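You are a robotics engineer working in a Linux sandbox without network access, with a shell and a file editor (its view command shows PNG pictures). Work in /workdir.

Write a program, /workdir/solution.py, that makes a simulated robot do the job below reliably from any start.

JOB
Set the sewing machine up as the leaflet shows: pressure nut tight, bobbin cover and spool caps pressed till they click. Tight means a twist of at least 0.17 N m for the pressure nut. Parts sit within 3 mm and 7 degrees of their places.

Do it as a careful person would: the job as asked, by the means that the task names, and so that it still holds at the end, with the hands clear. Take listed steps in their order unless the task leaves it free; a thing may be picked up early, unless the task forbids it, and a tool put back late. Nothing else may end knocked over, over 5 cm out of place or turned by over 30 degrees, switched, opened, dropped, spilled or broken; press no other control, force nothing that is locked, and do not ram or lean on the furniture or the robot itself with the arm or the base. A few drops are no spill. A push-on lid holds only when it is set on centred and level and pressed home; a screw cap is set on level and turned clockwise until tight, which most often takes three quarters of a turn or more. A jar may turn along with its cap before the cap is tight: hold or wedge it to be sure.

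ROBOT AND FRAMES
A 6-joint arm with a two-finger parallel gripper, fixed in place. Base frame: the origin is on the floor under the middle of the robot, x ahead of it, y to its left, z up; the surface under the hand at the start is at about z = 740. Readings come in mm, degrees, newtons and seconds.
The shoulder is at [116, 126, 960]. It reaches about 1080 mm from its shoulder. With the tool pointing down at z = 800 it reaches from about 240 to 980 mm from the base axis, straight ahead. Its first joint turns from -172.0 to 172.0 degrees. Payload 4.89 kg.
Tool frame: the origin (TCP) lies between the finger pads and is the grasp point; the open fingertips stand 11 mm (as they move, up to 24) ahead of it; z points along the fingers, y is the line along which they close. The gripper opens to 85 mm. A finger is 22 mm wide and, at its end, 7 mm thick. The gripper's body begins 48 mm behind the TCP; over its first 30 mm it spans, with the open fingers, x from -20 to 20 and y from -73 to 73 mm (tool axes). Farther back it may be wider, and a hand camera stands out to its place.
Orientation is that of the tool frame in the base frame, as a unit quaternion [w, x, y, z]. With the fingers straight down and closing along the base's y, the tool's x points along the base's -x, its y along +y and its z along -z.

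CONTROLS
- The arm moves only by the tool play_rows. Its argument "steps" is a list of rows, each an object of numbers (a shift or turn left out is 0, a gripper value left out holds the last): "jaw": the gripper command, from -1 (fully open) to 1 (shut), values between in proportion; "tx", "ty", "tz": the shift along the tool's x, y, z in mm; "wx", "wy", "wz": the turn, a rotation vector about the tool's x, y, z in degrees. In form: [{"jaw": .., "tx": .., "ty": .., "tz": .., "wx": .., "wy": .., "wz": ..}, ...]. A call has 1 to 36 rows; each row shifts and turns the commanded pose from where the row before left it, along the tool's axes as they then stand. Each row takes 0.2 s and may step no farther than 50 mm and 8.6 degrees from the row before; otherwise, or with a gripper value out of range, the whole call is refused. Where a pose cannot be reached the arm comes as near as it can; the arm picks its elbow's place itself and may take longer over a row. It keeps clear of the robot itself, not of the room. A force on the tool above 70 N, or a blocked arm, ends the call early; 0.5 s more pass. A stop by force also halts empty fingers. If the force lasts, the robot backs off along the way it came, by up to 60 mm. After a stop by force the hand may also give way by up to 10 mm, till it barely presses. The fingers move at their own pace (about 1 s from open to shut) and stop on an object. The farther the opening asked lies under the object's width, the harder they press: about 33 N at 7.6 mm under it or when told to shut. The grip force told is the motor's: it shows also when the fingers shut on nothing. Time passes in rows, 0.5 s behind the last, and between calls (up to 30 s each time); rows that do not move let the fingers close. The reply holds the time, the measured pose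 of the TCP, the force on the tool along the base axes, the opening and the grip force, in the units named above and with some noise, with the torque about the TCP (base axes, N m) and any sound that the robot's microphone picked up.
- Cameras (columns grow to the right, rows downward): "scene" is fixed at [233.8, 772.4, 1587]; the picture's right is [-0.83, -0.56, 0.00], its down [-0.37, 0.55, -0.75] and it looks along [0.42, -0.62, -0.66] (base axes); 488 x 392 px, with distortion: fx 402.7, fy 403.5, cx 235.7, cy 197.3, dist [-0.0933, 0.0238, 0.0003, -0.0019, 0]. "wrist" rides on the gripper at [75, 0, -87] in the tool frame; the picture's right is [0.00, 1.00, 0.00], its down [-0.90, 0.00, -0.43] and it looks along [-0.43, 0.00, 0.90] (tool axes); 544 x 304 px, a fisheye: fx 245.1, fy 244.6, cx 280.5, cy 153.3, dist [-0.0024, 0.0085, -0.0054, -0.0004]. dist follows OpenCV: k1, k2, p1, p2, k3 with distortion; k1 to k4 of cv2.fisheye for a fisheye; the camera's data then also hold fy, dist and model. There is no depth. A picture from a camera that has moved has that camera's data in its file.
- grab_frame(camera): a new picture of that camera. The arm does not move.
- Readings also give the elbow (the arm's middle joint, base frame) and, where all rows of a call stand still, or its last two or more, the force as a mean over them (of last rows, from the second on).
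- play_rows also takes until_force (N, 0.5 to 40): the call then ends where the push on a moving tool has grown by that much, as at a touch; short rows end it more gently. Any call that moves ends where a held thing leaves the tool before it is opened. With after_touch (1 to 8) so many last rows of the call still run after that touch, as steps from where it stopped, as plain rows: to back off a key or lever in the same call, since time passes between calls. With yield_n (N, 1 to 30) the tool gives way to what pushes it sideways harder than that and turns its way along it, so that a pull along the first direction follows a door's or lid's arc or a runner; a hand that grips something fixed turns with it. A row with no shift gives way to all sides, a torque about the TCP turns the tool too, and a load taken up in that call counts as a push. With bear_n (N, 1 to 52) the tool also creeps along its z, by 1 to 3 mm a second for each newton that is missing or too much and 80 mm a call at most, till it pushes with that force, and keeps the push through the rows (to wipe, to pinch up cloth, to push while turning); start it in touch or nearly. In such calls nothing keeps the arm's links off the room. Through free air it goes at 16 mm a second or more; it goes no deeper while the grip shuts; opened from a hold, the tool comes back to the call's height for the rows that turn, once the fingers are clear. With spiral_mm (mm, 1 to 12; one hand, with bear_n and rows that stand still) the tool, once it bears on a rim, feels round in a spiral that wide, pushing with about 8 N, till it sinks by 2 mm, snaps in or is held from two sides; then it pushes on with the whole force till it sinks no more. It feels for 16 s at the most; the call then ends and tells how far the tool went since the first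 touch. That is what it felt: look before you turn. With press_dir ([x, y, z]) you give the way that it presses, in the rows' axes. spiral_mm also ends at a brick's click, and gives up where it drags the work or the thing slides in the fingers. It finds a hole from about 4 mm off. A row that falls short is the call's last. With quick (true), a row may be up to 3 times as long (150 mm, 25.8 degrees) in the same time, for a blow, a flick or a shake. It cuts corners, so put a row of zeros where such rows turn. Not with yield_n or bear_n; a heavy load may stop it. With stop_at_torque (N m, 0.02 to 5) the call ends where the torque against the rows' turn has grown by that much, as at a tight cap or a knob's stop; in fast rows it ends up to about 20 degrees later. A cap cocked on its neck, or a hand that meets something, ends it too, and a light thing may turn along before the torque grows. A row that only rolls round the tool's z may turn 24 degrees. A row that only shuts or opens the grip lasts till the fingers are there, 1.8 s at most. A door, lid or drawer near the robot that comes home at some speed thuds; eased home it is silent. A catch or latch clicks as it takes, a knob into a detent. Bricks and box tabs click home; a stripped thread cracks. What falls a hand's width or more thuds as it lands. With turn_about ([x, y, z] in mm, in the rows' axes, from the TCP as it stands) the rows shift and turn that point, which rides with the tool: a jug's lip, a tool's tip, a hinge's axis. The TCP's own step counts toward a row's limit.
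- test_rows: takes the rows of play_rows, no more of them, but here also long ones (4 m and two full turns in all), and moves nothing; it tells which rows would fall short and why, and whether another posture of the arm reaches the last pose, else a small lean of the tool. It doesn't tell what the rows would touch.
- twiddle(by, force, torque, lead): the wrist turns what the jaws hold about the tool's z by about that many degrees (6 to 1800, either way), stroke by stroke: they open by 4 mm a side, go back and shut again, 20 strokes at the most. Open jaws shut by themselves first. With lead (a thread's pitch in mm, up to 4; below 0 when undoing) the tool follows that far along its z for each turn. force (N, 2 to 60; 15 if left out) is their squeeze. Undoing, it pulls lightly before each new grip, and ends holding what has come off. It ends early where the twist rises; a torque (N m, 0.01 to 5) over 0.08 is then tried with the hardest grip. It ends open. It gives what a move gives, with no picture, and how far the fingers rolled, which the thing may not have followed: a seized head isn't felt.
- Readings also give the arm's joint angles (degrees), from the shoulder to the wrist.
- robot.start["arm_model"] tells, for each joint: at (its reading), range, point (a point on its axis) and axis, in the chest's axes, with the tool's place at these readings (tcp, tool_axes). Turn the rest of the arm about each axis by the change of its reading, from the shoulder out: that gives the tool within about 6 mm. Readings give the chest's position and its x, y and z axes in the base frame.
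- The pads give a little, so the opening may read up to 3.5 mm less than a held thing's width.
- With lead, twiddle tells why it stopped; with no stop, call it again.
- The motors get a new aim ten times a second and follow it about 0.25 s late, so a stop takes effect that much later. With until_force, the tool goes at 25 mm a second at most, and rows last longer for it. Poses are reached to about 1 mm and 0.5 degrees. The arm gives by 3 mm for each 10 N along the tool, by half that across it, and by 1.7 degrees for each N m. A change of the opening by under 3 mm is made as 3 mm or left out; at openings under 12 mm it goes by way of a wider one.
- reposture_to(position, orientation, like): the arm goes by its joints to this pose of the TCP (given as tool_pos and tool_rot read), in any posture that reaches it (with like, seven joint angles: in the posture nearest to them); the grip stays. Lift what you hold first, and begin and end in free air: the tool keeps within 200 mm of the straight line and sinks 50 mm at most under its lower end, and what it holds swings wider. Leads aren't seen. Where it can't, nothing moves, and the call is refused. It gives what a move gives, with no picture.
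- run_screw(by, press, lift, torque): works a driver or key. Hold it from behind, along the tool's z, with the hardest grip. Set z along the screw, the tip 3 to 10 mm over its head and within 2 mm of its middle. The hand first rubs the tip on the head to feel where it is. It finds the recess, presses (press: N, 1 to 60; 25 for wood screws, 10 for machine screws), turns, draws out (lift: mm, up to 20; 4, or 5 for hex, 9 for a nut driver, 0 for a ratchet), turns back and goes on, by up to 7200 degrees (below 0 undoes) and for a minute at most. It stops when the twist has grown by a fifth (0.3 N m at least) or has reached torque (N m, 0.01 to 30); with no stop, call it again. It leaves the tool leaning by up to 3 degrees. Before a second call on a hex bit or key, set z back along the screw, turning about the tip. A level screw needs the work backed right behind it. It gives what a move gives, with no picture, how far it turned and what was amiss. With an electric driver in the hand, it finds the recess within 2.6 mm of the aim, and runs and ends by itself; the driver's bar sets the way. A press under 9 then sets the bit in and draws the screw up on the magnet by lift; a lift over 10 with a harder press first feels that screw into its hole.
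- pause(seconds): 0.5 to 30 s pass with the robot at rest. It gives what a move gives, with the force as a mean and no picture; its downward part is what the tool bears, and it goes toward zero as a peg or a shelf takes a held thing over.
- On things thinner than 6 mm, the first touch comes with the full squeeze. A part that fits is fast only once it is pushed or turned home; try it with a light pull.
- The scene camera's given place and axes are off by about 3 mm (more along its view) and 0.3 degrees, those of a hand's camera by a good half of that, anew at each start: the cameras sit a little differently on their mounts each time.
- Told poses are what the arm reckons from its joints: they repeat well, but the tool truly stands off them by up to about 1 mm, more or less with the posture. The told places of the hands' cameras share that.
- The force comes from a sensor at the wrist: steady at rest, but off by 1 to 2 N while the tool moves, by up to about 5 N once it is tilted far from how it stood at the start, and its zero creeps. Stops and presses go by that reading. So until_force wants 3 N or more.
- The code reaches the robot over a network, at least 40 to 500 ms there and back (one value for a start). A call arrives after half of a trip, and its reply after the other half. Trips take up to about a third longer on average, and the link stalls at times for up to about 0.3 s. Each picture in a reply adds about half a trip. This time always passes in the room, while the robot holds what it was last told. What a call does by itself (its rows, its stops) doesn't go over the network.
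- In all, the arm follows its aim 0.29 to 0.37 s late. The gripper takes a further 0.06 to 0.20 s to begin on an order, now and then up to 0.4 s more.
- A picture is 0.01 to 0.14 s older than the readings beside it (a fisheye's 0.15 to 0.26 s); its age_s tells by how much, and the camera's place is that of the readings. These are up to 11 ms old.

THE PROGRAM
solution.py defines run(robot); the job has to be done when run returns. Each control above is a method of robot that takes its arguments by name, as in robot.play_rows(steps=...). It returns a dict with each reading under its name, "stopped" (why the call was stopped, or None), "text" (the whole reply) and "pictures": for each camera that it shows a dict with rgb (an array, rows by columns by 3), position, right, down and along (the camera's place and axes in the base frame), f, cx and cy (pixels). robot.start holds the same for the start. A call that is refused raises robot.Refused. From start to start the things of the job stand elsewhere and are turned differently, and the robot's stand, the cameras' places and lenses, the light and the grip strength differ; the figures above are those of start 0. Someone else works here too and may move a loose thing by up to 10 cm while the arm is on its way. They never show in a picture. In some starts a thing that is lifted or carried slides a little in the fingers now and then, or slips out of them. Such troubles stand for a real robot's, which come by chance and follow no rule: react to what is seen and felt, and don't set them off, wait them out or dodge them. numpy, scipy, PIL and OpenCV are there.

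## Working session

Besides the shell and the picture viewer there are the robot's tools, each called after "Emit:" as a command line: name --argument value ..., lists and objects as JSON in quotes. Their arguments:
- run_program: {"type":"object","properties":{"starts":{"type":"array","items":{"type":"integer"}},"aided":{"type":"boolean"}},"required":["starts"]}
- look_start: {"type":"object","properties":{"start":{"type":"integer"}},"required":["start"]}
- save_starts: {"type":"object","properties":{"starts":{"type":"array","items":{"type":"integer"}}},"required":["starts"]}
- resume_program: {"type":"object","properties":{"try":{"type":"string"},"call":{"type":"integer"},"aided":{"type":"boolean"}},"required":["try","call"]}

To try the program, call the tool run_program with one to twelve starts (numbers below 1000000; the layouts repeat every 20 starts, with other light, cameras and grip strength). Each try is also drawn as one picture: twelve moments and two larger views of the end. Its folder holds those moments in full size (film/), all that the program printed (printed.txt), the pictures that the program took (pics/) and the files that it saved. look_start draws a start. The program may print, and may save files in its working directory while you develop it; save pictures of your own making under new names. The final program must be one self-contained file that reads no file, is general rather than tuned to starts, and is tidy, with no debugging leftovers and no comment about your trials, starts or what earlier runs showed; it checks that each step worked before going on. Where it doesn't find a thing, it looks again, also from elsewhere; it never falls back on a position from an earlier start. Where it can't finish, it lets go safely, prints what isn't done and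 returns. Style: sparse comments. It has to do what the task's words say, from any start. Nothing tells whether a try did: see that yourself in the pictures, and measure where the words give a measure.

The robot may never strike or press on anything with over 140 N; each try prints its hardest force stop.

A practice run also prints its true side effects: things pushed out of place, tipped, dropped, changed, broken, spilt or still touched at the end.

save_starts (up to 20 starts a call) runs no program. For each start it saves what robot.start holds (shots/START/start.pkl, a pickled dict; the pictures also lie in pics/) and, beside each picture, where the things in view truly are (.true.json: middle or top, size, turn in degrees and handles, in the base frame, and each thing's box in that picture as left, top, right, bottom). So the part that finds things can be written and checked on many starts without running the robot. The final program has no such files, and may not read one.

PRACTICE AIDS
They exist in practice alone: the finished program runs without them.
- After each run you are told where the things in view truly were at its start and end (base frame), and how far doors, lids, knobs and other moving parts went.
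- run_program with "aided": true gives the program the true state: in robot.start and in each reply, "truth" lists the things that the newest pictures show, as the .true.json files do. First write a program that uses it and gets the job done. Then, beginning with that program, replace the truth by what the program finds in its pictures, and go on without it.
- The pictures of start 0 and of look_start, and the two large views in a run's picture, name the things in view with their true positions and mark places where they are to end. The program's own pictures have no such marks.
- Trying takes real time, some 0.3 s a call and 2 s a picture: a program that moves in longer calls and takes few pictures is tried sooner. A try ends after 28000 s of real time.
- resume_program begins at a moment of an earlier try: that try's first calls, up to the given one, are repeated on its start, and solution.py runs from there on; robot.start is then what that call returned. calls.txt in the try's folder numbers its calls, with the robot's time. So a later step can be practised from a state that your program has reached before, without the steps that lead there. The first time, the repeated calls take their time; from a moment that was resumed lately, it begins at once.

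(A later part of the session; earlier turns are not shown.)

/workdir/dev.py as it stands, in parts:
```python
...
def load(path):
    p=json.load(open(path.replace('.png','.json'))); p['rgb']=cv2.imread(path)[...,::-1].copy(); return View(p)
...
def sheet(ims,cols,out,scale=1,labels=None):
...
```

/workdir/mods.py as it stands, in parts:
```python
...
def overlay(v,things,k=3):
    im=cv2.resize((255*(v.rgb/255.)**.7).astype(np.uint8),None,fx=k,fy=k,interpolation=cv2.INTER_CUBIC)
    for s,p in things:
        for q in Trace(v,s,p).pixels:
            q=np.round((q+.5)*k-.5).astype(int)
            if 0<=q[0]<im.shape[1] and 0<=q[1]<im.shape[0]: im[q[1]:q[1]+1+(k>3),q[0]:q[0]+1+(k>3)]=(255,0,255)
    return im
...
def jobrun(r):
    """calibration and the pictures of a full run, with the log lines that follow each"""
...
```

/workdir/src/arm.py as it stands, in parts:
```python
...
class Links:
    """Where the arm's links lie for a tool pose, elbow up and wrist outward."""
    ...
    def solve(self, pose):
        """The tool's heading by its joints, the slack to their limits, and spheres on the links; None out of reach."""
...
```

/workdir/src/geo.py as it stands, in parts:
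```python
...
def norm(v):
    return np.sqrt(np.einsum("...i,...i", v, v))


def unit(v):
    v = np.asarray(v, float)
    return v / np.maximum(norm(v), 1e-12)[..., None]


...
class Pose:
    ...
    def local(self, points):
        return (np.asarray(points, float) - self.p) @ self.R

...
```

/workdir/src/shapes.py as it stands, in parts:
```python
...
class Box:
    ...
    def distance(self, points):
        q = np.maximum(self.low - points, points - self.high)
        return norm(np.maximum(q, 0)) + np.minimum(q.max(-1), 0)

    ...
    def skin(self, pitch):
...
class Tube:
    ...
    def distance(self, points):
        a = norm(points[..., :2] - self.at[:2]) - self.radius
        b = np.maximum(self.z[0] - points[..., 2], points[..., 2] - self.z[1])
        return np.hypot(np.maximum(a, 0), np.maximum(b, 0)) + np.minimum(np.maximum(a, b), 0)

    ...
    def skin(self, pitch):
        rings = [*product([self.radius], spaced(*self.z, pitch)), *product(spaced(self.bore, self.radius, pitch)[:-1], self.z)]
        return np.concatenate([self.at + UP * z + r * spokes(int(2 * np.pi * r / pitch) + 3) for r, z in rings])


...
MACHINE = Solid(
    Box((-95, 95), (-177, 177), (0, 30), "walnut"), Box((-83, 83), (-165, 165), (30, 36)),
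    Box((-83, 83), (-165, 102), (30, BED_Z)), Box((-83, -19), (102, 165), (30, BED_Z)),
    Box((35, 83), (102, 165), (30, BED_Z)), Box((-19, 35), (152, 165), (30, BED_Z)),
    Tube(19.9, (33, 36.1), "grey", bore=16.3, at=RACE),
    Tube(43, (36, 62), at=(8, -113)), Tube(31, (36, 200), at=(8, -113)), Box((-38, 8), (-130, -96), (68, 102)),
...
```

Emit:
run_program --starts '[43,49,53,42,45,46]' --aided true

```text
start 43: the program ran to its end; ended at 1148 s after 504 calls; force stops 0; side effects: none; picture: runs/015_start43/film.png
truly, at the start (base frame, mm): bobbin case middle [547.0, -266.0, 753.0], turned 37.0 degrees; full bobbin middle [829.0, -302.0, 756.0], turned -159.0 degrees; empty bobbin middle [645.0, -353.0, 756.0], turned 54.0 degrees; spool pin middle [246.0, -847.0, 786.0], turned -135.0 degrees; spool felt middle [257.0, -660.0, 761.0], turned -135.0 degrees; teal spool middle [377.0, -870.0, 771.0], turned -116.0 degrees; spool pin middle [190.0, -791.0, 786.0], turned -135.0 degrees; spool felt middle [207.0, -709.0, 761.0], turned -135.0 degrees; pink spool middle [464.0, -758.0, 771.0], turned -175.0 degrees; bobbin cover middle [786.0, -262.0, 756.0], turned 180.0 degrees; pressure nut middle [659.0, -252.0, 757.0], turned -63.0 degrees; spool cap middle [303.0, -819.0, 757.0], turned -27.0 degrees; spool cap middle [294.0, -938.0, 757.0], turned -163.0 degrees
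truly, at the end (base frame, mm): empty bobbin middle [410.0, -638.0, 973.0], turned 24.0 degrees; presser spring middle [537.0, -511.0, 972.0], turned -23.0 degrees; teal spool middle [491.0, -558.0, 996.0], turned -129.0 degrees; pink spool middle [450.0, -598.0, 996.0], turned 122.0 degrees; bobbin cover middle [586.0, -463.0, 793.0], turned 45.0 degrees; pressure nut middle [538.0, -511.0, 989.0], turned 98.0 degrees; spool cap middle [450.0, -598.0, 1026.0], turned -11.0 degrees; spool cap middle [491.0, -557.0, 1026.0], turned -133.0 degrees; sewing machine middle [489.0, -548.0, 872.0], turned -135.0 degrees; sewing machine board middle [490.0, -547.0, 753.0], turned -135.0 degrees
pressure nut: stopped in row 6: the held thing left the tool; the commanded pose is now the measured one
spool pin: the arm fell short
spool pin: the arm fell short
spool pin: the arm fell short
spool cap: stopped in row 4: the held thing left the tool; the commanded pose is now the measured one
The sewing machine is set up.

start 49: the program ran to its end; ended at 1055 s after 435 calls; force stops 0; side effects: none; picture: runs/015_start49/film.png
truly, at the start (base frame, mm): bobbin case middle [85.0, 983.0, 757.0], turned 159.0 degrees; full bobbin middle [1.0, 841.0, 756.0], turned -132.0 degrees; empty bobbin middle [168.0, 779.0, 756.0], turned -11.0 degrees; presser spring middle [124.0, 796.0, 760.0], turned -65.0 degrees; spool pin middle [635.0, 387.0, 786.0], turned -45.0 degrees; spool felt middle [448.0, 398.0, 761.0], turned -45.0 degrees; teal spool middle [585.0, 490.0, 771.0], turned -89.0 degrees; spool pin middle [578.0, 331.0, 786.0], turned -45.0 degrees; spool felt middle [497.0, 349.0, 761.0], turned -45.0 degrees; pink spool middle [544.0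, 296.0, 771.0], turned 81.0 degrees; bobbin cover middle [84.0, 860.0, 761.0], turned 148.0 degrees; pressure nut middle [238.0, 837.0, 757.0], turned -82.0 degrees; spool cap middle [480.0, 665.0, 757.0], turned 92.0 degrees; spool cap middle [554.0, 591.0, 757.0], turned -93.0 degrees; sewing machine middle [336.0, 630.0, 872.0], turned -45.0 degrees
truly, at the end (base frame, mm): empty bobbin middle [426.0, 552.0, 973.0], turned -55.0 degrees; presser spring middle [298.0, 679.0, 972.0], turned -82.0 degrees; teal spool middle [346.0, 632.0, 996.0], turned -45.0 degrees; pink spool middle [386.0, 592.0, 996.0], turned 141.0 degrees; bobbin cover middle [250.0, 727.0, 793.0], turned -45.0 degrees; pressure nut middle [299.0, 679.0, 989.0], turned 32.0 degrees; spool cap middle [386.0, 591.0, 1026.0], turned 107.0 degrees; spool cap middle [345.0, 632.0, 1026.0], turned -104.0 degrees; sewing machine middle [336.0, 631.0, 872.0], turned -45.0 degrees; sewing machine board middle [335.0, 632.0, 753.0], turned -45.0 degrees
The sewing machine is set up.

start 53: the program ran to its end; ended at 1039 s after 444 calls; force stops 0; side effects: none; picture: runs/015_start53/film.png
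truly, at the start (base frame, mm): bobbin case middle [506.0, 749.0, 757.0], turned 14.0 degrees; full bobbin middle [486.0, 400.0, 756.0], turned 81.0 degrees; empty bobbin middle [601.0, 607.0, 756.0], turned 46.0 degrees; spool felt middle [548.0, 115.0, 761.0], turned -90.0 degrees; teal spool middle [750.0, -96.0, 754.0], turned 0.0 degrees; spool felt middle [548.0, 45.0, 761.0], turned -90.0 degrees; pink spool middle [491.0, 22.0, 771.0], turned 131.0 degrees; bobbin cover middle [635.0, 772.0, 756.0], turned -159.0 degrees; pressure nut middle [721.0, 655.0, 757.0], turned -151.0 degrees; spool cap middle [722.0, 141.0, 757.0], turned 13.0 degrees; spool cap middle [777.0, 30.0, 757.0], turned 55.0 degrees
truly, at the end (base frame, mm): empty bobbin middle [642.0, 239.0, 973.0], turned -29.0 degrees; teal spool middle [642.0, 353.0, 996.0], turned -121.0 degrees; pink spool middle [642.0, 295.0, 996.0], turned 179.0 degrees; bobbin cover middle [641.0, 487.0, 793.0], turned 90.0 degrees; pressure nut middle [641.0, 419.0, 989.0], turned -87.0 degrees; spool cap middle [642.0, 353.0, 1026.0], turned -43.0 degrees; spool cap middle [642.0, 295.0, 1026.0], turned 86.0 degrees; sewing machine middle [633.0, 359.0, 872.0], turned -90.0 degrees; sewing machine board middle [633.0, 360.0, 753.0], turned -90.0 degrees
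teal spool: stopped in row 11: the held thing left the tool; the commanded pose is now the measured one
The sewing machine is set up.

start 42: the program ran to its end; ended at 900 s after 411 calls; force stops 0; side effects: none; picture: runs/015_start42/film.png
truly, at the start (base frame, mm): bobbin case middle [529.0, 438.0, 755.0], turned 66.0 degrees; full bobbin middle [540.0, 375.0, 756.0], turned -144.0 degrees; empty bobbin middle [712.0, 320.0, 756.0], turned 139.0 degrees; spool pin middle [723.0, -275.0, 786.0], turned -90.0 degrees; spool felt middle [598.0, -135.0, 761.0], turned -90.0 degrees; teal spool middle [801.0, -160.0, 771.0], turned -136.0 degrees; spool pin middle [643.0, -275.0, 786.0], turned -90.0 degrees; spool felt middle [598.0, -205.0, 761.0], turned -90.0 degrees; pink spool middle [809.0, -294.0, 771.0], turned 32.0 degrees; bobbin cover middle [687.0, 425.0, 763.0], turned 137.0 degrees; pressure nut middle [598.0, 503.0, 757.0], turned -100.0 degrees; spool cap middle [601.0, -257.0, 757.0], turned -8.0 degrees; spool cap middle [711.0, -150.0, 757.0], turned 167.0 degrees
truly, at the end (base frame, mm): empty bobbin middle [691.0, -11.0, 973.0], turned 64.0 degrees; presser spring middle [691.0, 168.0, 972.0], turned -98.0 degrees; teal spool middle [692.0, 102.0, 996.0], turned -75.0 degrees; pink spool middle [691.0, 45.0, 996.0], turned 91.0 degrees; bobbin cover middle [691.0, 237.0, 793.0], turned 90.0 degrees; pressure nut middle [691.0, 169.0, 989.0], turned 62.0 degrees; spool cap middle [691.0, 103.0, 1026.0], turned 36.0 degrees; spool cap middle [691.0, 45.0, 1026.0], turned -177.0 degrees; sewing machine middle [683.0, 108.0, 872.0], turned -90.0 degrees; sewing machine board middle [683.0, 110.0, 753.0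], turned -90.0 degrees
The sewing machine is set up.

start 45: the program ran to its end; ended at 1035 s after 475 calls; force stops 0; side effects: none; picture: runs/015_start45/film.png
truly, at the start (base frame, mm): bobbin case middle [485.0, -188.0, 753.0], turned -104.0 degrees; full bobbin middle [692.0, -363.0, 756.0], turned -59.0 degrees; empty bobbin middle [644.0, -334.0, 756.0], turned 174.0 degrees; presser spring middle [694.0, -92.0, 760.0], turned -29.0 degrees; spool pin middle [211.0, -741.0, 786.0], turned -135.0 degrees; spool felt middle [221.0, -554.0, 761.0], turned -135.0 degrees; teal spool middle [315.0, -752.0, 771.0], turned -111.0 degrees; spool pin middle [154.0, -684.0, 786.0], turned -135.0 degrees; spool felt middle [172.0, -603.0, 761.0], turned -135.0 degrees; pink spool middle [159.0, -795.0, 755.0], turned -40.0 degrees; bobbin cover middle [723.0, -312.0, 756.0], turned 164.0 degrees; pressure nut middle [827.0, -235.0, 757.0], turned 112.0 degrees; spool cap middle [274.0, -688.0, 757.0], turned 163.0 degrees; spool cap middle [540.0, -561.0, 757.0], turned 18.0 degrees; sewing machine middle [454.0, -442.0, 872.0], turned -135.0 degrees; sewing machine board middle [455.0, -440.0, 753.0], turned -135.0 degrees
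truly, at the end (base frame, mm): empty bobbin middle [375.0, -532.0, 973.0], turned 103.0 degrees; presser spring middle [502.0, -405.0, 972.0], turned -66.0 degrees; teal spool middle [456.0, -452.0, 996.0], turned -50.0 degrees; pink spool middle [415.0, -492.0, 996.0], turned -19.0 degrees; bobbin cover middle [550.0, -356.0, 793.0], turned 45.0 degrees; pressure nut middle [502.0, -405.0, 989.0], turned 75.0 degrees; spool cap middle [455.0, -451.0, 1026.0], turned -164.0 degrees; spool cap middle [415.0, -492.0, 1026.0], turned 48.0 degrees; sewing machine middle [454.0, -442.0, 872.0], turned -135.0 degrees; sewing machine board middle [455.0, -441.0, 753.0], turned -135.0 degrees
spool pin: the hand can't get at it
spool pin: the hand can't get at it
The sewing machine is set up.

start 46: the program ran to its end; ended at 1045 s after 415 calls; force stops 0; side effects: none; picture: runs/015_start46/film.png
truly, at the start (base frame, mm): bobbin case middle [631.0, -249.0, 757.0], turned -56.0 degrees; full bobbin middle [469.0, -200.0, 750.0], turned 56.0 degrees; empty bobbin middle [364.0, -306.0, 751.0], turned 101.0 degrees; presser spring middle [668.0, -309.0, 760.0], turned 147.0 degrees; spool pin middle [176.0, -776.0, 786.0], turned -135.0 degrees; spool felt middle [186.0, -589.0, 761.0], turned -135.0 degrees; teal spool middle [158.0, -535.0, 771.0], turned -4.0 degrees; spool pin middle [119.0, -720.0, 786.0], turned -135.0 degrees; spool felt middle [137.0, -638.0, 761.0], turned -135.0 degrees; pink spool middle [330.0, -771.0, 771.0], turned 74.0 degrees; bobbin cover middle [566.0, -150.0, 756.0], turned -73.0 degrees; pressure nut middle [721.0, -344.0, 757.0], turned 2.0 degrees; spool cap middle [248.0, -689.0, 757.0], turned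 5.0 degrees; spool cap middle [43.0, -696.0, 757.0], turned 132.0 degrees; sewing machine middle [418.0, -477.0, 872.0], turned -135.0 degrees
truly, at the end (base frame, mm): empty bobbin middle [340.0, -567.0, 973.0], turned 77.0 degrees; presser spring middle [468.0, -441.0, 972.0], turned 156.0 degrees; teal spool middle [420.0, -487.0, 996.0], turned -19.0 degrees; pink spool middle [379.0, -528.0, 996.0], turned 44.0 degrees; bobbin cover middle [515.0, -392.0, 793.0], turned -135.0 degrees; pressure nut middle [467.0, -440.0, 989.0], turned 166.0 degrees; spool cap middle [420.0, -487.0, 1026.0], turned 32.0 degrees; spool cap middle [379.0, -528.0, 1026.0], turned 162.0 degrees; sewing machine middle [419.0, -477.0, 872.0], turned -135.0 degrees; sewing machine board middle [419.0, -476.0, 753.0], turned -135.0 degrees
The sewing machine is set up.
```

```bash
cd /workdir && cp -r src bak/src_015; python3 sm.py 015; cat runs/015_start43/printed.txt; ls runs/015_start43 | grep -v pkl
```

```text
== 015_start42
   pic 85 cpu 63
== 015_start43
[141] prnu s0.83 s0.81 {opped in row 6: the held thing left the tool} {heard: thud} <155:SETBACK stopped in row 6: the held thing left the tool; the commanded > <159:sweep [-90. 327.] 0.76> s0.81 s0.80 h0.64 z+1.1 low240.27 r720 r720 r720 {tight} r161 {tight} r18 in0.67/+1.5
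[220] sppi s0.26 s0.37 h0.18 z+1.5 T {the tool went since the first touch: [-2.3, 1.5, -1.7]} <238:spiral False 220.29> h0.14 z+1.8 <244:SETBACK the arm fell short> h0.11 z-2.6*(0.13) <251:SETBACK the arm fell short> h0.10 z-5.1*(0.17) <258:SETBACK the arm fell short> h0.12 z+0.1 T {k and bears again, or is held from two sides} {the tool went since the first touch: [-0.6, 2.4, -14.1]} <268:spiral True 218.41> low206.41 T pre-0.76
[395] spca s0.81 s0.82 {topped in row 4: the held thing left the tool} <409:SETBACK stopped in row 4: the held thing left the tool; the commanded > s0.78 s0.78 h0.18 z+0.9 SNAP low267.06 in0.73/+0.5
[433] spca <436:sweep [130. 0.] 0.44 0.43> <439:sweep [130. 0.] 0.43 0.42> <442:sweep [130. 180.] 0.43 0.41> <445:sweep [ 130. -180.] 0.33 0.21> <448:sweep [-130. -0.] 0.35 0.33> <451:not there 0.25> s0.54/110° <454:not there 0.37> <457:not there 0.36> <460:not there 0.37> <463:sweep [-130. 180.] 0.35 0.26> <466:sweep [-130. -180.] 0.49 0.23> <469:sweep [300. -0.] 0.4 0.26> <472:sweep [130. 360.] 0.4 0.38> <476:sweep [ 130. -360.] 0.82> s0.83 s0.80 h0.41 z-0.7 SNAP low267.0 in0.71/+0.5
   pic 108 cpu 82
== 015_start45
[153] prnu s0.81 s0.82 h0.50 z+1.3*(0.58) h0.52 z+1.5*(0.62) h0.51 z+1.7*(0.61) T {k and bears again, or is held from two sides} {the tool went since the first touch: [0.5, -0.4, -0.5]} <178:spiral True 239.54> low239.54 r720 r720 r720 {tight} r8 {tight} r0 in0.69/+0.5
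[221] sppi <223:not there 0.19> s0.40 s0.39 h0.25 z+0.7 low203.4 T pre0.0
[252] sppi <254:sweep [130. -0.] 0.29 0.28> <257:not there 0.07> <260:sweep [130. -0.] 0.29 0.26> <263:sweep [ 130. -180.] 0.42 0.4> <266:not there 0.08> s0.29/90° <269:not there 0.17> s0.39/90° s0.30/90° <272:NOPLAN> <275:not there 0.21> s0.23/90° <278:not there 0.19> s0.38/90° <281:not there 0.2> <284:sweep [130. 180.] 0.26 0.25> <287:sweep [-130. 0.] 0.25 0.21> s0.28/90° <293:not there 0.19> s0.34/90° s0.37/90° <296:NOPLAN> <299:sweep [-130. -180.] 0.3 0.27> <302:sweep [-130. 180.] 0.27 0.22> <305:sweep [300. 0.] 0.27 0.26> <308:sweep [ 130. -360.] 0.53 0.53> s0.40 s0.38 h0.30 z-0.6 low205.24 T pre-0.0
   pic 107 cpu 94
== 015_start46
[116] prsp s0.49 s0.50 h0.28 z+1.9*(0.29) low213.27 in0.39/+3.0 in0.29/+3.0
   pic 86 cpu 61
== 015_start49
[152] prnu s0.84 s0.87 STAGE {the forearm leant on something, up to 10 N: } {the forearm leant on something, up to 9 N: } T s0.86 s0.85 h0.76 z-0.1 low240.22 r720 r720 r720 {tight} r151 {tight} r0 in0.74/+0.5
   pic 88 cpu 73
== 015_start53
[114] prsp <117:sweep [130. -0.] 0.49 0.42> s0.51 s0.45 h0.28 z+1.4 low213.05 in0.36/+2.0
[316] tesp s0.74/90° s0.63/90° {pped in row 11: the held thing left the tool} {heard: thud, thud} <330:SETBACK stopped in row 11: the held thing left the tool; the commanded> <334:sweep [ 116. -458.] 0.67> s0.44/90° s0.60/90° h0.67 z+0.1 low226.33 in0.76/+1.5
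   pic 91 cpu 63
pressure nut: stopped in row 6: the held thing left the tool; the commanded pose is now the measured one
spool pin: the arm fell short
spool pin: the arm fell short
spool pin: the arm fell short
spool cap: stopped in row 4: the held thing left the tool; the commanded pose is now the measured one
The sewing machine is set up.
calls.txt
film
film.png
log.txt
pics
printed.txt
solution.py
```

```bash
cd /workdir && awk '/STEP spool pin/{c++} c==1' runs/015_start43/log.txt | cut -c1-200; echo; awk '/STEP pressure nut/{c++} c==1' runs/015_start49/log.txt | head -36 | cut -c1-200; head -40 runs/015_start49/log.txt | grep '>' | cut -c1-200
```

```text
  > STEP spool pin
   .222 t594 [188.5, -789.2, 880.1] F [-0.3, -0.2, 0.1] w 84.8 0.0  
   pic 50 cpu 41
  > seen spool pin [ 189.4 -790.6  785.6] tilt 0.0 score 0.26 TRUE off [ 0.6 -0.4  0.4] tilt 0
   .225 t599 [190.0, -790.1, 855.1] F [-1.2, -0.3, 0.6] w 19.5 0.0  
   pic 51 cpu 41
  > seen spool pin [ 189.4 -790.5  785.6] tilt 0.0 score 0.37 TRUE off [ 0.6 -0.5  0.4] tilt 0
  > plan [  0.     0.    63.45   0.   180.     0.  ] 20 True 0.02
   .227 t601 [190.1, -791.2, 855.0] F [-0.7, -0.3, -0.1] w 19.5 0.0  
   .228 t604 [190.1, -791.2, 813.2] F [-1.1, 0.0, 1.4] w 19.5 0.0  
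   .229 t606 [190.1, -791.2, 813.1] F [-1.0, 0.0, 1.3] w 6.0 39.9  
   pic 52 cpu 42
   .231 t609 [190.2, -791.0, 837.8] F [-1.2, 0.0, -0.6] w 6.0 39.8  
   .233 t616 [490.2, -557.8, 1057.3] F [-0.5, -0.3, 0.9] w 6.0 39.7  
   pic 53 cpu 42
  > held 0 spool pin [ 489.9 -556.9 1029.9] tilt 0.4 score 0.18 TRUE off [  0.2  -0.1 -14.9] tilt 0
  > held z spool pin [ 489.8 -556.9 1031.4] tilt 0.4 score 0.18 [-0.   -0.26  1.52] 0.04 TRUE off [  0.2  -0.1 -16.4] tilt 0
  > machine [-0.14  0.37] [-0.18  0.34  0.12]
   .235 t618 [491.3, -557.2, 1042.2] F [-1.1, -0.9, 0.1] w 6.0 40.5  
   .236 t621 [491.7, -557.4, 1034.9] F [-0.5, 0.1, 1.0] w 6.0 39.8 stopped in row 11: touch 
   .237 t638 [489.0, -555.8, 1033.4] F [1.7, -2.0, 8.3] w 6.0 40.1  {'the tool went since the first touch': [-2.3, 1.5, -1.7]}
   .238 t640 [489.0, -555.4, 1033.4] F [2.1, -1.2, 1.6] w 6.0 40.0  
  > spiral False 220.29
   .239 t642 [488.0, -555.5, 1055.1] F [-0.9, 0.5, -0.9] w 6.0 40.4  
   .241 t644 [489.9, -556.6, 1055.0] F [-0.8, 0.7, -0.6] w 6.0 39.9  
   pic 54 cpu 42
  > held 0 spool pin [ 488.9 -555.6 1027.6] tilt 0.8 score 0.14 TRUE off [  1.7  -0.2 -12.6] tilt 4
  > held z spool pin [ 488.9 -555.6 1029.4] tilt 0.8 score 0.06 [ 0.   -0.06  1.79] 0.01 TRUE off [  1.7  -0.2 -14.4] tilt 4
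  > machine [-0.08  0.09] [-0.11 -0.02  0.09]
   .243 t646 [490.6, -557.4, 1047.0] F [-2.5, 2.3, 9.6] w 6.0 40.0  
   .244 t647 [491.0, -557.3, 1046.9] F [-3.3, 1.7, 18.7] w 5.5 39.9  
  > SETBACK the arm fell short
   .245 t648 [491.0, -557.3, 1046.9] F [-3.3, 1.4, 18.7] w 5.5 39.3  
   .247 t650 [491.4, -556.6, 1046.8] F [-0.8, -0.1, 2.5] w 5.5 40.1  
   .248 t652 [490.1, -557.6, 1055.3] F [-1.1, 0.6, -1.2] w 5.5 40.0  
   pic 55 cpu 43
  > held 0 spool pin [ 489.8 -556.5 1027.9] tilt 0.4 score 0.11 TRUE off [  1.9  -0.3 -12.9] tilt 4
  > held z spool pin [ 489.8 -556.6 1025.3] tilt 0.4 score 0.13 [-0.   -0.26 -2.58] 0.06 TRUE off [  1.9  -0.2 -10.3] tilt 4
  > machine [-0.03  0.2 ] [-0.07  0.21  0.11]
   .250 t654 [491.0, -557.1, 1046.6] F [-1.8, 1.0, 7.0] w 5.5 40.1  
   .251 t655 [491.2, -557.3, 1046.6] F [-1.5, 1.4, 17.5] w 5.5 39.9  
  > SETBACK the arm fell short
   .252 t656 [491.2, -557.3, 1046.6] F [-1.5, 1.4, 17.6] w 5.5 40.0  
   .254 t658 [490.3, -556.6, 1047.5] F [-1.4, -0.3, 0.3] w 5.5 40.4  
   .255 t660 [490.4, -557.5, 1055.6] F [-0.8, 0.0, -0.5] w 5.5 40.1  
   pic 56 cpu 43
  > held 0 spool pin [ 489.7 -557.  1028.2] tilt 0.2 score 0.10 TRUE off [  1.7   0.2 -12.2] tilt 4
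  > held z spool pin [ 489.7 -556.9 1023.1] tilt 0.2 score 0.17 [-0.    0.17 -5.13] 0.06 TRUE off [ 1.7  0.2 -7.1] tilt 4
  > machine [0.02 0.06] [ 0.01 -0.01  0.1 ]
   .257 t662 [491.5, -557.3, 1046.5] F [-1.8, 1.3, 7.7] w 5.5 40.1  
   .258 t663 [491.0, -556.9, 1046.4] F [-0.7, -0.1, 14.7] w 5.5 39.8  
  > SETBACK the arm fell short
   .259 t664 [490.9, -556.9, 1046.4] F [-1.0, -0.3, 15.1] w 5.5 40.4  
   .261 t666 [490.7, -557.0, 1047.3] F [-1.5, 0.3, 0.3] w 5.5 40.0  
   .262 t667 [490.8, -556.7, 1056.6] F [-1.4, 1.3, -0.9] w 5.5 40.1  
   pic 57 cpu 44
  > held 0 spool pin [ 490.1 -556.5 1029. ] tilt 0.3 score 0.12 TRUE off [  1.    0.3 -12. ] tilt 4
  > held z spool pin [ 490.1 -556.5 1029.1] tilt 0.3 score 0.05 [0.   0.2  0.06] 0.01 TRUE off [  1.    0.3 -12.1] tilt 4
  > machine [0.08 0.1 ] [0.09 0.02 0.07]
   .264 t670 [490.4, -557.0, 1046.2] F [-1.2, 0.8, 8.8] w 5.5 40.2  
   .265 t671 [491.4, -557.1, 1046.0] F [-3.0, 1.4, 16.2] w 5.5 39.6  
   .266 t672 [491.2, -557.5, 1045.4] F [-1.1, 0.0, -0.6] w 5.5 40.0 stopped in row 4: touch 
   .267 t679 [490.7, -555.0, 1031.5] F [-1.4, -0.2, 0.7] w 5.5 39.8 stopped in row 3: it sank and bears again, or is held from two sides {'the tool went since the first touch': [-0.6, 2.4, -14.1]}
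   .268 t680 [490.7, -555.0, 1031.5] F [-0.8, -0.2, 0.2] w 5.5 40.2  
  > spiral True 218.41
   .269 t684 [490.9, -555.7, 1018.9] F [0.7, 1.7, 21.6] w 5.5 40.4  
   .270 t686 [490.8, -555.8, 1019.5] F [-0.7, 0.3, 0.0] w 5.5 40.5  
  > lowered 206.41
   .271 t687 [490.8, -555.8, 1019.7] F [-1.0, 0.3, 0.3] w 10.8 0.1  
   .272 t689 [490.5, -555.6, 1070.3] F [-1.1, -0.1, -0.5] w 10.8 0.0  
   .274 t691 [489.8, -556.8, 1069.6] F [-0.9, 0.1, 0.0] w 0.0 33.6  
   .275 t693 [489.8, -556.8, 1069.7] F [-0.9, 0.1, 0.1] w 0.0 33.7  
   .276 t696 [489.6, -557.1, 1052.7] F [-1.2, 0.4, 0.7] w 0.0 31.6 stopped in row 14: touch 
   .277 t700 [490.6, -557.7, 1052.0] F [-1.0, 1.5, 39.8] w 0.0 32.3  
   .278 t701 [490.4, -557.2, 1052.1] F [-1.3, 0.3, 9.5] w 0.0 31.6  
  > pressed -0.76
   .279 t703 [490.2, -558.3, 1084.6] F [-0.6, 0.3, -1.4] w 0.0 33.5  
   .280 t704 [491.0, -557.2, 1090.5] F [-1.3, 0.8, -0.5] w 0.0 33.8  

  > STEP pressure nut
   .155 t296 [238.1, 838.7, 828.0] F [-0.3, 0.5, 0.2] w 84.7 0.0  
   pic 39 cpu 37
  > seen pressure nut [237.6 837.9 756.8] tilt 0.0 score 0.84 TRUE off [ 0.4 -0.9  0.2] tilt 0
   .158 t302 [219.0, 848.7, 818.2] F [0.6, 0.2, -0.4] w 38.9 0.1  
   pic 40 cpu 39
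  > seen pressure nut [237.6 837.8 756.8] tilt 0.0 score 0.87 TRUE off [ 0.4 -0.8  0.2] tilt 0
  > plan [ -3.42   0.    29.98   0.   160.     0.  ] 38.8 False 20.0
   .160 t306 [218.9, 847.5, 819.3] F [0.4, 0.6, -0.3] w 38.9 0.1  
   .161 t309 [230.2, 840.6, 779.8] F [0.4, 0.7, -0.3] w 38.9 0.1  
   .162 t311 [230.4, 840.8, 779.9] F [0.5, 0.8, -0.3] w 24.9 20.3  {'the forearm leant on something, up to 10 N': ''}
   pic 41 cpu 40
   .164 t313 [231.1, 840.1, 804.7] F [0.5, 0.6, -1.1] w 24.9 20.4  {'the forearm leant on something, up to 9 N': ''}
   .166 t317 [95.1, 808.6, 801.4] F [-0.4, 1.3, 0.0] w 24.9 20.2  
   .167 t322 [95.0, 808.5, 780.0] F [-0.4, 1.1, 1.1] w 24.9 20.9 stopped in row 22: touch 
   .168 t324 [95.0, 808.5, 780.0] F [-0.6, 1.3, 1.0] w 29.9 0.0  
   .169 t326 [95.5, 808.3, 822.1] F [-0.9, 1.2, -0.2] w 29.9 0.1  
   .171 t330 [94.9, 800.8, 827.6] F [-0.1, 0.1, -0.5] w 85.3 0.0  
   pic 42 cpu 40
  > seen pressure nut [ 95.7 801.  756.8] tilt 0.0 score 0.86 TRUE off [ 0.3 -1.   0.2] tilt 0
   .174 t335 [95.2, 800.8, 818.5] F [0.0, 0.0, 0.6] w 38.9 0.0  
   pic 43 cpu 41
  > seen pressure nut [ 95.6 801.1 756.8] tilt 0.0 score 0.85 TRUE off [ 0.4 -1.1  0.2] tilt 0
  > plan [  0.     0.    27.08   0.   180.     0.  ] 38.8 True 0.0
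   .176 t337 [95.2, 800.8, 818.6] F [-0.2, 0.1, 0.5] w 38.9 0.0  
   .177 t340 [95.1, 800.3, 777.9] F [-0.5, 0.4, 0.4] w 38.9 0.1  
   .178 t342 [95.1, 800.3, 777.9] F [-0.4, 0.5, 0.4] w 24.9 18.2  
   pic 44 cpu 41
   .180 t345 [94.9, 800.3, 802.3] F [-0.2, 0.0, -1.3] w 24.9 18.2  
   .182 t350 [299.2, 679.7, 1044.5] F [-0.6, 0.6, -0.6] w 24.9 18.4  
   pic 45 cpu 42
  > held 0 pressure nut [ 299.7  680.9 1023.7] tilt 0.2 score 0.76 TRUE off [-0.6 -0.7  0.3] tilt 0
  > held z pressure nut [ 299.7  680.9 1023.6] tilt 0.2 score 0.68 [ 0.    0.01 -0.12] 0.57 TRUE off [-0.6 -0.7  0.4] tilt 0
  > machine [-0.05  0.44] [-0.13  0.41  0.14]
   .184 t352 [297.4, 678.6, 1030.6] F [-0.6, 0.2, -0.1] w 24.9 17.6  
   .185 t356 [297.7, 678.6, 1019.0] F [0.2, 0.7, -0.1] w 24.9 17.9  
  > board votes 0.8
  > calibrated [ 0.69  1.43  0.91 -0.11  0.1   0.05] [334.86 631.93 749.85  -0.     0.    45.01] [334.56 632.02 750.02  -0.     0.    44.95] 0.76
  > leaflet [240.18 274.57 -10.01] [0.53]
  > stock spool felt [448.  398.8 760.6] tilt 0.0 score 0.97 TRUE off [-0.  -0.8  0.4] tilt 0
  > stock spool felt [497.4 349.3 760.6] tilt 0.0 score 0.94 TRUE off [-0.4 -0.3  0.4] tilt 0
  > stock pressure nut [237.9 837.5 756.8] tilt 0.0 score 0.79 TRUE off [ 0.1 -0.5  0.2] tilt 0
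  > stock bobbin case [ 85.2 983.2 756.8] tilt 0.0 score 0.75 TRUE off [-0.2 -0.2  0.2] tilt 0
  > stock pink spool [544.4 296.8 771.3] tilt 0.0 score 0.70 TRUE off [-0.4 -0.8 -0.3] tilt 0
  > stock teal spool [585.  489.9 771.3] tilt 0.0 score 0.61 TRUE off [-0.   0.1 -0.3] tilt 0
  > stock spool cap [554.6 591.9 757.3] tilt 0.0 score 0.81 TRUE off [-0.6 -0.9 -0.3] tilt 0
  > stock spool cap [480.5 666.2 757.4] tilt 0.0 score 0.76 TRUE off [-0.5 -1.2 -0.4] tilt 0
  > stock empty bobbin [168.6 779.6 755.7] tilt 0.0 score 0.75 TRUE off [-0.6 -0.6  0.3] tilt 0
  > stock bobbin cover [ 84.  860.1 760.2] tilt 9.1 score 0.71 TRUE off [-0.  -0.1  0.8] tilt 8
  > stock full bobbin [  1.9 841.8 755.7] tilt 0.0 score 0.64 TRUE off [-0.9 -0.8  0.3] tilt 0
  > stock spool pin [636.3 388.1 785.8] tilt 0.1 score 0.57 TRUE off [-1.3 -1.1  0.2] tilt 0
  > stock spool pin [579.2 331.6 785.9] tilt 0.0 score 0.44 TRUE off [-1.2 -0.6  0.1] tilt 0
```

```bash
cd /workdir && export OMP_NUM_THREADS=1 OPENBLAS_NUM_THREADS=1 && cat t_p2.py | head -40; cat > t_l.py <<'E'
from mods import *
b,m,L,view,start=jobrun('runs/015_start49')
v=view(41); links=Links(start)
print({k:x for k,x in v.r.items() if k!='truth'})
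_,slack,sp,rad=links.solve(v.tool)
loc=m.local(sp)
for p,r in zip(loc,rad):
    d=[pc.distance(p[None])[0] for pc in MACHINE.pieces]
    print(p.round(1),r,np.argmin(d),round(min(d),1))
print(m.local(np.array(v.r['elbow'])))
E
python3 t_l.py; grep -l leant runs/*/log.txt runs/*/printed.txt
```

```text
from mods import *
LOG=lambda *a:None
def why(w,tool,opening,target,held=None):
    sol=w.links.solve(tool)
    if sol is None: return 'unreach'
    pts,keep=hand_points(round(opening)); o={}
    for nm,(P_,K_) in dict(hand=(tool(pts),keep),arm=sol[2:]).items():
        o[nm+'-table']=(w.board.local(P_)[:,2]-K_-TABLE_Z).min()
        for n2,s,p in [('board',BOARD,w.board),('mach',MACHINE,w.machine),('leaf',LEAFLET,w.leaflet)]+[(q.kind.name+'*'*q.seated,q.kind.solid,q.pose) for q in w.parts]:
            o[nm+'-'+n2]=min(o.get(nm+'-'+n2,99),(s.distance(p.local(P_))-K_).min())
    return [(k,round(float(o[k]),1)) for k in sorted(o,key=o.get)[:3]],round(float(sol[1]))
if __name__=='__main__':
  for r,last in (([r for r in RUNS if r.endswith('35')][0],13),([r for r in RUNS if r.endswith('23')][0],11)):
    sc,vs=scene_of(r); w=World(sc.board,Links(st(r))); w.machine=sc.machine
    w.find_leaflet(vs[:3]); w.take_stock([s.kind for s in STEPS[last-1:]],vs); print(vec(w.board))
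    for s in STEPS[:last]: w.parts.append(Part(s.kind,w.seat(s,s.home),1,True))
    for p in [p for p in w.parts if p.kind is STEPS[last].kind and not p.seated]:
        pl=w.plan(p,STEPS[last]); print(w.board.local(p.middle),p.middle,p.pose.axis@w.board.R,pl is not None)
        if pl is None:
            for lean,d in product((0,15,30,45),(0,90,180,270)):
                if lean==0 and d: continue
                R=w.board.R@rot(rot(UP,d)@LEFT,lean)@down(0); print(lean,d,why(w,Pose(p.middle-R[:,2]*35,R),28,p))
        elif last==11:
            for z in 0,25,100,200,300: print(z,why(w,pl.take+z*UP,30,p))
            c,g=w.to_seat(pl.held,STEPS[last]); t=g@pl.held.pose.inverse
            for z in 0,75,100: print(z,why(w,t+z*UP,30,p))
{'stopped': None, 'text': "time: 310.9\ntool_pos: [230.4, 840.8, 779.9]\ntool_rot: [0.045, 0.952, -0.255, 0.165]\ncontact_force: [0.5, 0.8, -0.3]\nmean force: [0.36, 0.68, -0.26]\nmoment: [-0.11, 0.05, -0.02]\ngrip_width: 24.9\ngrip_force: 20.3\njoint angles: [74.8, 69.2, 0.0, 34.6, 98.5, 109.0, -74.3]\nelbow: [157.0, 384.9, 1111.1]\njoints allow a turn about the tool's z of: [250.0, -100.0]\nthe forearm leant on something, up to 10 N\nchest position: [-0.4, -0.0, 960.0]\nchest axes: [[1.0, 0.0, 0.0003], [0.0, 1.0, 0.0001], [-0.0003, -0.0001, 1.0]]", 'time': 310.9, 'tool_pos': [230.4, 840.8, 779.9], 'tool_rot': [0.045, 0.952, -0.255, 0.165], 'contact_force': [0.5, 0.8, -0.3], 'mean force': [0.36, 0.68, -0.26], 'moment': [-0.11, 0.05, -0.02], 'grip_width': 24.9, 'grip_force': 20.3, 'joint angles': [74.8, 69.2, 0.0, 34.6, 98.5, 109.0, -74.3], 'elbow': [157.0, 384.9, 1111.1], "joints allow a turn about the tool's z of": [250.0, -100.0], 'the forearm leant on something, up to 10 N': '', 'chest position': [-0.4, -0.0, 960.0], 'chest axes': [[1.0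, 0.0, 0.0003], [0.0, 1.0, 0.0001], [-0.0003, -0.0001, 1.0]]}
[-299.6  -49.1  360. ] 64 10 323.5
[-279.6  -37.5  354.4] 64 10 303.2
[-259.6  -26.   348.8] 64 12 282.1
[-239.5  -14.5  343.1] 64 12 260.3
[-219.5   -3.   337.5] 64 12 238.8
[-199.5    8.5  331.9] 64 12 217.8
[-179.5   20.   326.2] 64 12 197.5
[-159.5   31.5  320.6] 64 12 178.0
[-139.5   43.1  315. ] 64 12 159.7
[-119.5   54.6  309.3] 64 15 140.2
[-99.4  66.1 303.7] 64 15 120.0
[-79.4  77.6 298.1] 64 15 101.4
[-59.4  89.1 292.4] 64 15 85.3
[-39.4 100.6 286.8] 64 15 73.2
[-19.4 112.2 281.2] 64 15 67.3
[  0.6 123.7 275.5] 64 15 69.2
[ 20.6 135.2 269.9] 64 15 78.3
[ 40.6 146.7 264.3] 64 11 84.6
[ 30.5 140.9 267.1] 51 11 81.4
[ 20.  159.2 267.1] 51 11 95.7
[  9.4 177.6 267.1] 51 11 111.2
[ -1.1 195.9 267.1] 51 11 127.4
[-11.7 214.3 267.1] 51 11 144.2
[-22.2 232.6 267.1] 51 11 161.5
[-32.8 250.9 267.1] 51 11 179.6
[-51.7 240.  269.2] 51 11 173.2
[-33.1 250.8 267.1] 51 11 179.5
[-14.4 261.5 265.1] 51 11 188.2
[  4.3 272.3 263. ] 51 11 198.0
[ 23. 283. 261.] 51 11 207.9
[ 41.7 293.8 259. ] 51 11 218.2
[ 60.4 304.5 256.9] 51 11 230.0
[ 51.6 307.7 278.4] 51 11 237.2
[ 53.3 301.  258.9] 51 11 226.1
[ 55.1 294.2 239.5] 51 11 216.4
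[ 56.9 287.4 220. ] 51 11 208.3
[-299.6  -49.1  360. ] 85 10 323.5
[-318.3  -16.6  360. ] 85 12 334.4
[-337.   16.  360.] 85 12 346.2
[-355.7   48.5  360. ] 85 12 361.5
[-374.4   81.   360. ] 85 12 378.4
[-300.25  -49.48  361.07]
runs/010_start26/log.txt
runs/015_start49/log.txt
runs/009_start22/printed.txt
```

```bash
cd /workdir && export OMP_NUM_THREADS=1 OPENBLAS_NUM_THREADS=1; head -c 1500 runs/015_start49/calls.txt; echo; grep -n leant runs/010_start26/log.txt runs/009_start22/printed.txt | cut -c1-220 | head; cat > t_l.py <<'E'
from mods import *
pts=np.concatenate([p.skin(4) if not isinstance(p,Roller) else p.tube.skin(4)[:,[0,2,1]] for p in MACHINE.pieces])
out=[]
for r in sorted(glob.glob('runs/01[2-9]*')):
    b,m,L,view,start=jobrun(r); links=Links(start)
    for f in sorted(glob.glob(r+'/s[0-9]*.pkl')):
        rd=pickle.load(open(f,'rb'))[0]
        tool=Pose(rd['tool_pos'],Rotation.from_quat(np.roll(rd['tool_rot'],-1)).as_matrix())
        s=links.solve(tool)
        if not s: continue
        sp=s[2]; a=unit(sp[17]-sp[0]); side=unit(sp[24]-sp[18]); F=Pose(sp[18],np.stack([a,side,np.cross(a,side)],1))
        q=F.local(m(pts)); d=norm(np.c_[np.maximum(q[:,0]-12,0),q[:,1:]]); k=d.argmin()
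        if d[k]<80 or 'leant' in rd['text']: out.append((d[k].round(1),q[k].round(),f[5:],'leant' in rd['text']))
for o in sorted(out,key=first): print(*o)
E
python3 t_l.py
```

```text
1 0.2 s grab_frame
2 1.5 s test_rows
3 5.0 s play_rows
4 5.2 s grab_frame
5 5.8 s test_rows
6 7.6 s play_rows
7 7.9 s grab_frame
8 8.4 s test_rows
9 12.7 s play_rows
10 12.9 s grab_frame
11 13.4 s test_rows
12 15.7 s play_rows
13 15.9 s grab_frame
14 16.4 s test_rows
15 21.1 s play_rows
16 21.4 s grab_frame
17 21.9 s test_rows
18 24.5 s play_rows
19 24.8 s grab_frame
20 25.3 s test_rows
21 29.7 s play_rows
22 30.0 s grab_frame
23 30.5 s test_rows
24 32.6 s play_rows
25 32.8 s grab_frame
26 33.3 s test_rows
27 37.6 s play_rows
28 37.8 s grab_frame
29 38.3 s test_rows
30 40.6 s play_rows
31 40.9 s grab_frame
32 41.4 s test_rows
33 44.9 s play_rows
34 45.1 s grab_frame
35 54.0 s test_rows
36 58.7 s play_rows
37 59.0 s grab_frame
38 60.4 s test_rows
39 62.3 s play_rows
40 62.5 s grab_frame
41 65.3 s play_rows
42 68.8 s play_rows
43 71.2 s play_rows
44 71.4 s grab_frame
45 73.6 s play_rows
46 73.9 s test_rows
47 78.8 s play_rows
48 83.9 s play_rows
49 85.4 s play_rows
50 87.3 s play_rows
51 89.8 s test_rows
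52 93.7 s play_rows
53 94.0 s grab_frame
54 96.8 s test_rows
55 100.5 s play_rows
56 100.7 s grab_frame
57 104.7 s play_rows
58 108.1 s play_rows
59 110.5 s play_rows
60 110.7 s grab_frame
61 113.0 s play_rows
62 113.3 s test_rows
63 120.5 s play_rows
64 120.7 s grab_frame
65 122.6 s play_rows
66 126.1 s play_rows
67 127.6 s play_rows
68 129.1 s play_rows
69 129.4 s test_rows
70 131.1 s play_rows
71 131.3 s grab_frame
72 133.8 s test_rows
73 138.5 s play_rows
74 138.7 s grab_fr
runs/010_start26/log.txt:20:   .19 t24 [600.8, -398.4, 809.4] F [-0.2, 0.6, 0.3] w 85.3 0.0  {'the forearm leant on something, up to 6 N': ''}
runs/010_start26/log.txt:21:   .20 t26 [600.7, -397.7, 861.9] F [-0.3, 0.0, -0.3] w 85.3 0.1  {'the forearm leant on something, up to 6 N': ''}
runs/010_start26/log.txt:47:   .46 t53 [591.1, -387.8, 797.1] F [0.1, 0.1, -0.1] w 85.3 0.0 stopped in row 1: the arm was blocked {'the forearm leant on something, up to 19 N': '', 'stops so far': 1}
runs/010_start26/log.txt:61:   .60 t68 [611.8, -410.0, 816.3] F [0.4, 0.0, 0.2] w 85.3 0.0  {'the forearm leant on something, up to 9 N': '', 'stops so far': 1}
runs/010_start26/log.txt:62:   .61 t70 [611.4, -409.5, 863.1] F [0.3, -0.2, -0.5] w 85.3 0.0  {'the forearm leant on something, up to 6 N': '', 'stops so far': 1}
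runs/010_start26/log.txt:75:   .74 t84 [628.7, -428.7, 817.6] F [0.3, -0.2, 0.2] w 85.3 0.1  {'the forearm leant on something, up to 9 N': '', 'stops so far': 1}
runs/010_start26/log.txt:76:   .75 t85 [628.0, -428.3, 862.9] F [0.5, 0.1, -0.5] w 85.3 0.0  {'the forearm leant on something, up to 16 N': '', 'stops so far': 1}
runs/010_start26/log.txt:117:   .116 t126 [648.8, -451.4, 805.1] F [0.6, 0.3, 0.0] w 85.3 0.2  {'the forearm leant on something, up to 9 N': '', 'stops so far': 1}
runs/010_start26/log.txt:118:   .117 t127 [648.1, -450.3, 862.9] F [0.1, -0.4, -0.9] w 85.3 0.1  {'the forearm leant on something, up to 9 N': '', 'stops so far': 1}
runs/010_start26/log.txt:172:   .171 t180 [668.0, -473.2, 786.9] F [-0.6, 1.1, 2.3] w 85.5 0.5  {'the forearm leant on something, up to 8 N': '', 'stops so far': 1}
67.0 [-52. -57. -36.] 015_start49/s041.pkl True
68.7 [ 10. -18. -66.] 015_start45/s105.pkl False
71.6 [ 50. -40. -46.] 015_start49/s036.pkl False
71.9 [ 36. -50. -46.] 013_start34/s041.pkl False
74.7 [-33.  33. -67.] 015_start43/s079.pkl False
75.1 [ 27. -49. -55.] 015_start45/s023.pkl False
75.4 [ 27. -25. -70.] 015_start45/s021.pkl False
76.6 [-14.  15. -75.] 013_start28/s020.pkl False
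78.5 [ 89. -15.   5.] 014_start50/s021.pkl False
78.7 [ -2.  12. -78.] 014_start49/s033.pkl False
78.8 [ 82. -36.  -1.] 013_start32/s015.pkl False
79.1 [ 28. -62. -46.] 013_start28/s042.pkl False
79.1 [ -3.  13. -78.] 015_start49/s039.pkl False
```

```bash
cd /workdir && export OMP_NUM_THREADS=1 OPENBLAS_NUM_THREADS=1 && python3 - <<'E'
from mods import *
b,m,L,view,start=jobrun('runs/015_start49')
b2,m2,L2,view2,_=jobrun('runs/015_start43')
ims=[overlay(view(n),[(MACHINE,m)],2) for n in (4,5)]+[overlay(view2(n),[],2) for n in (52,53)]
sheet(ims,2,'v/a.png',1)
E
```

```text
(no output)
```

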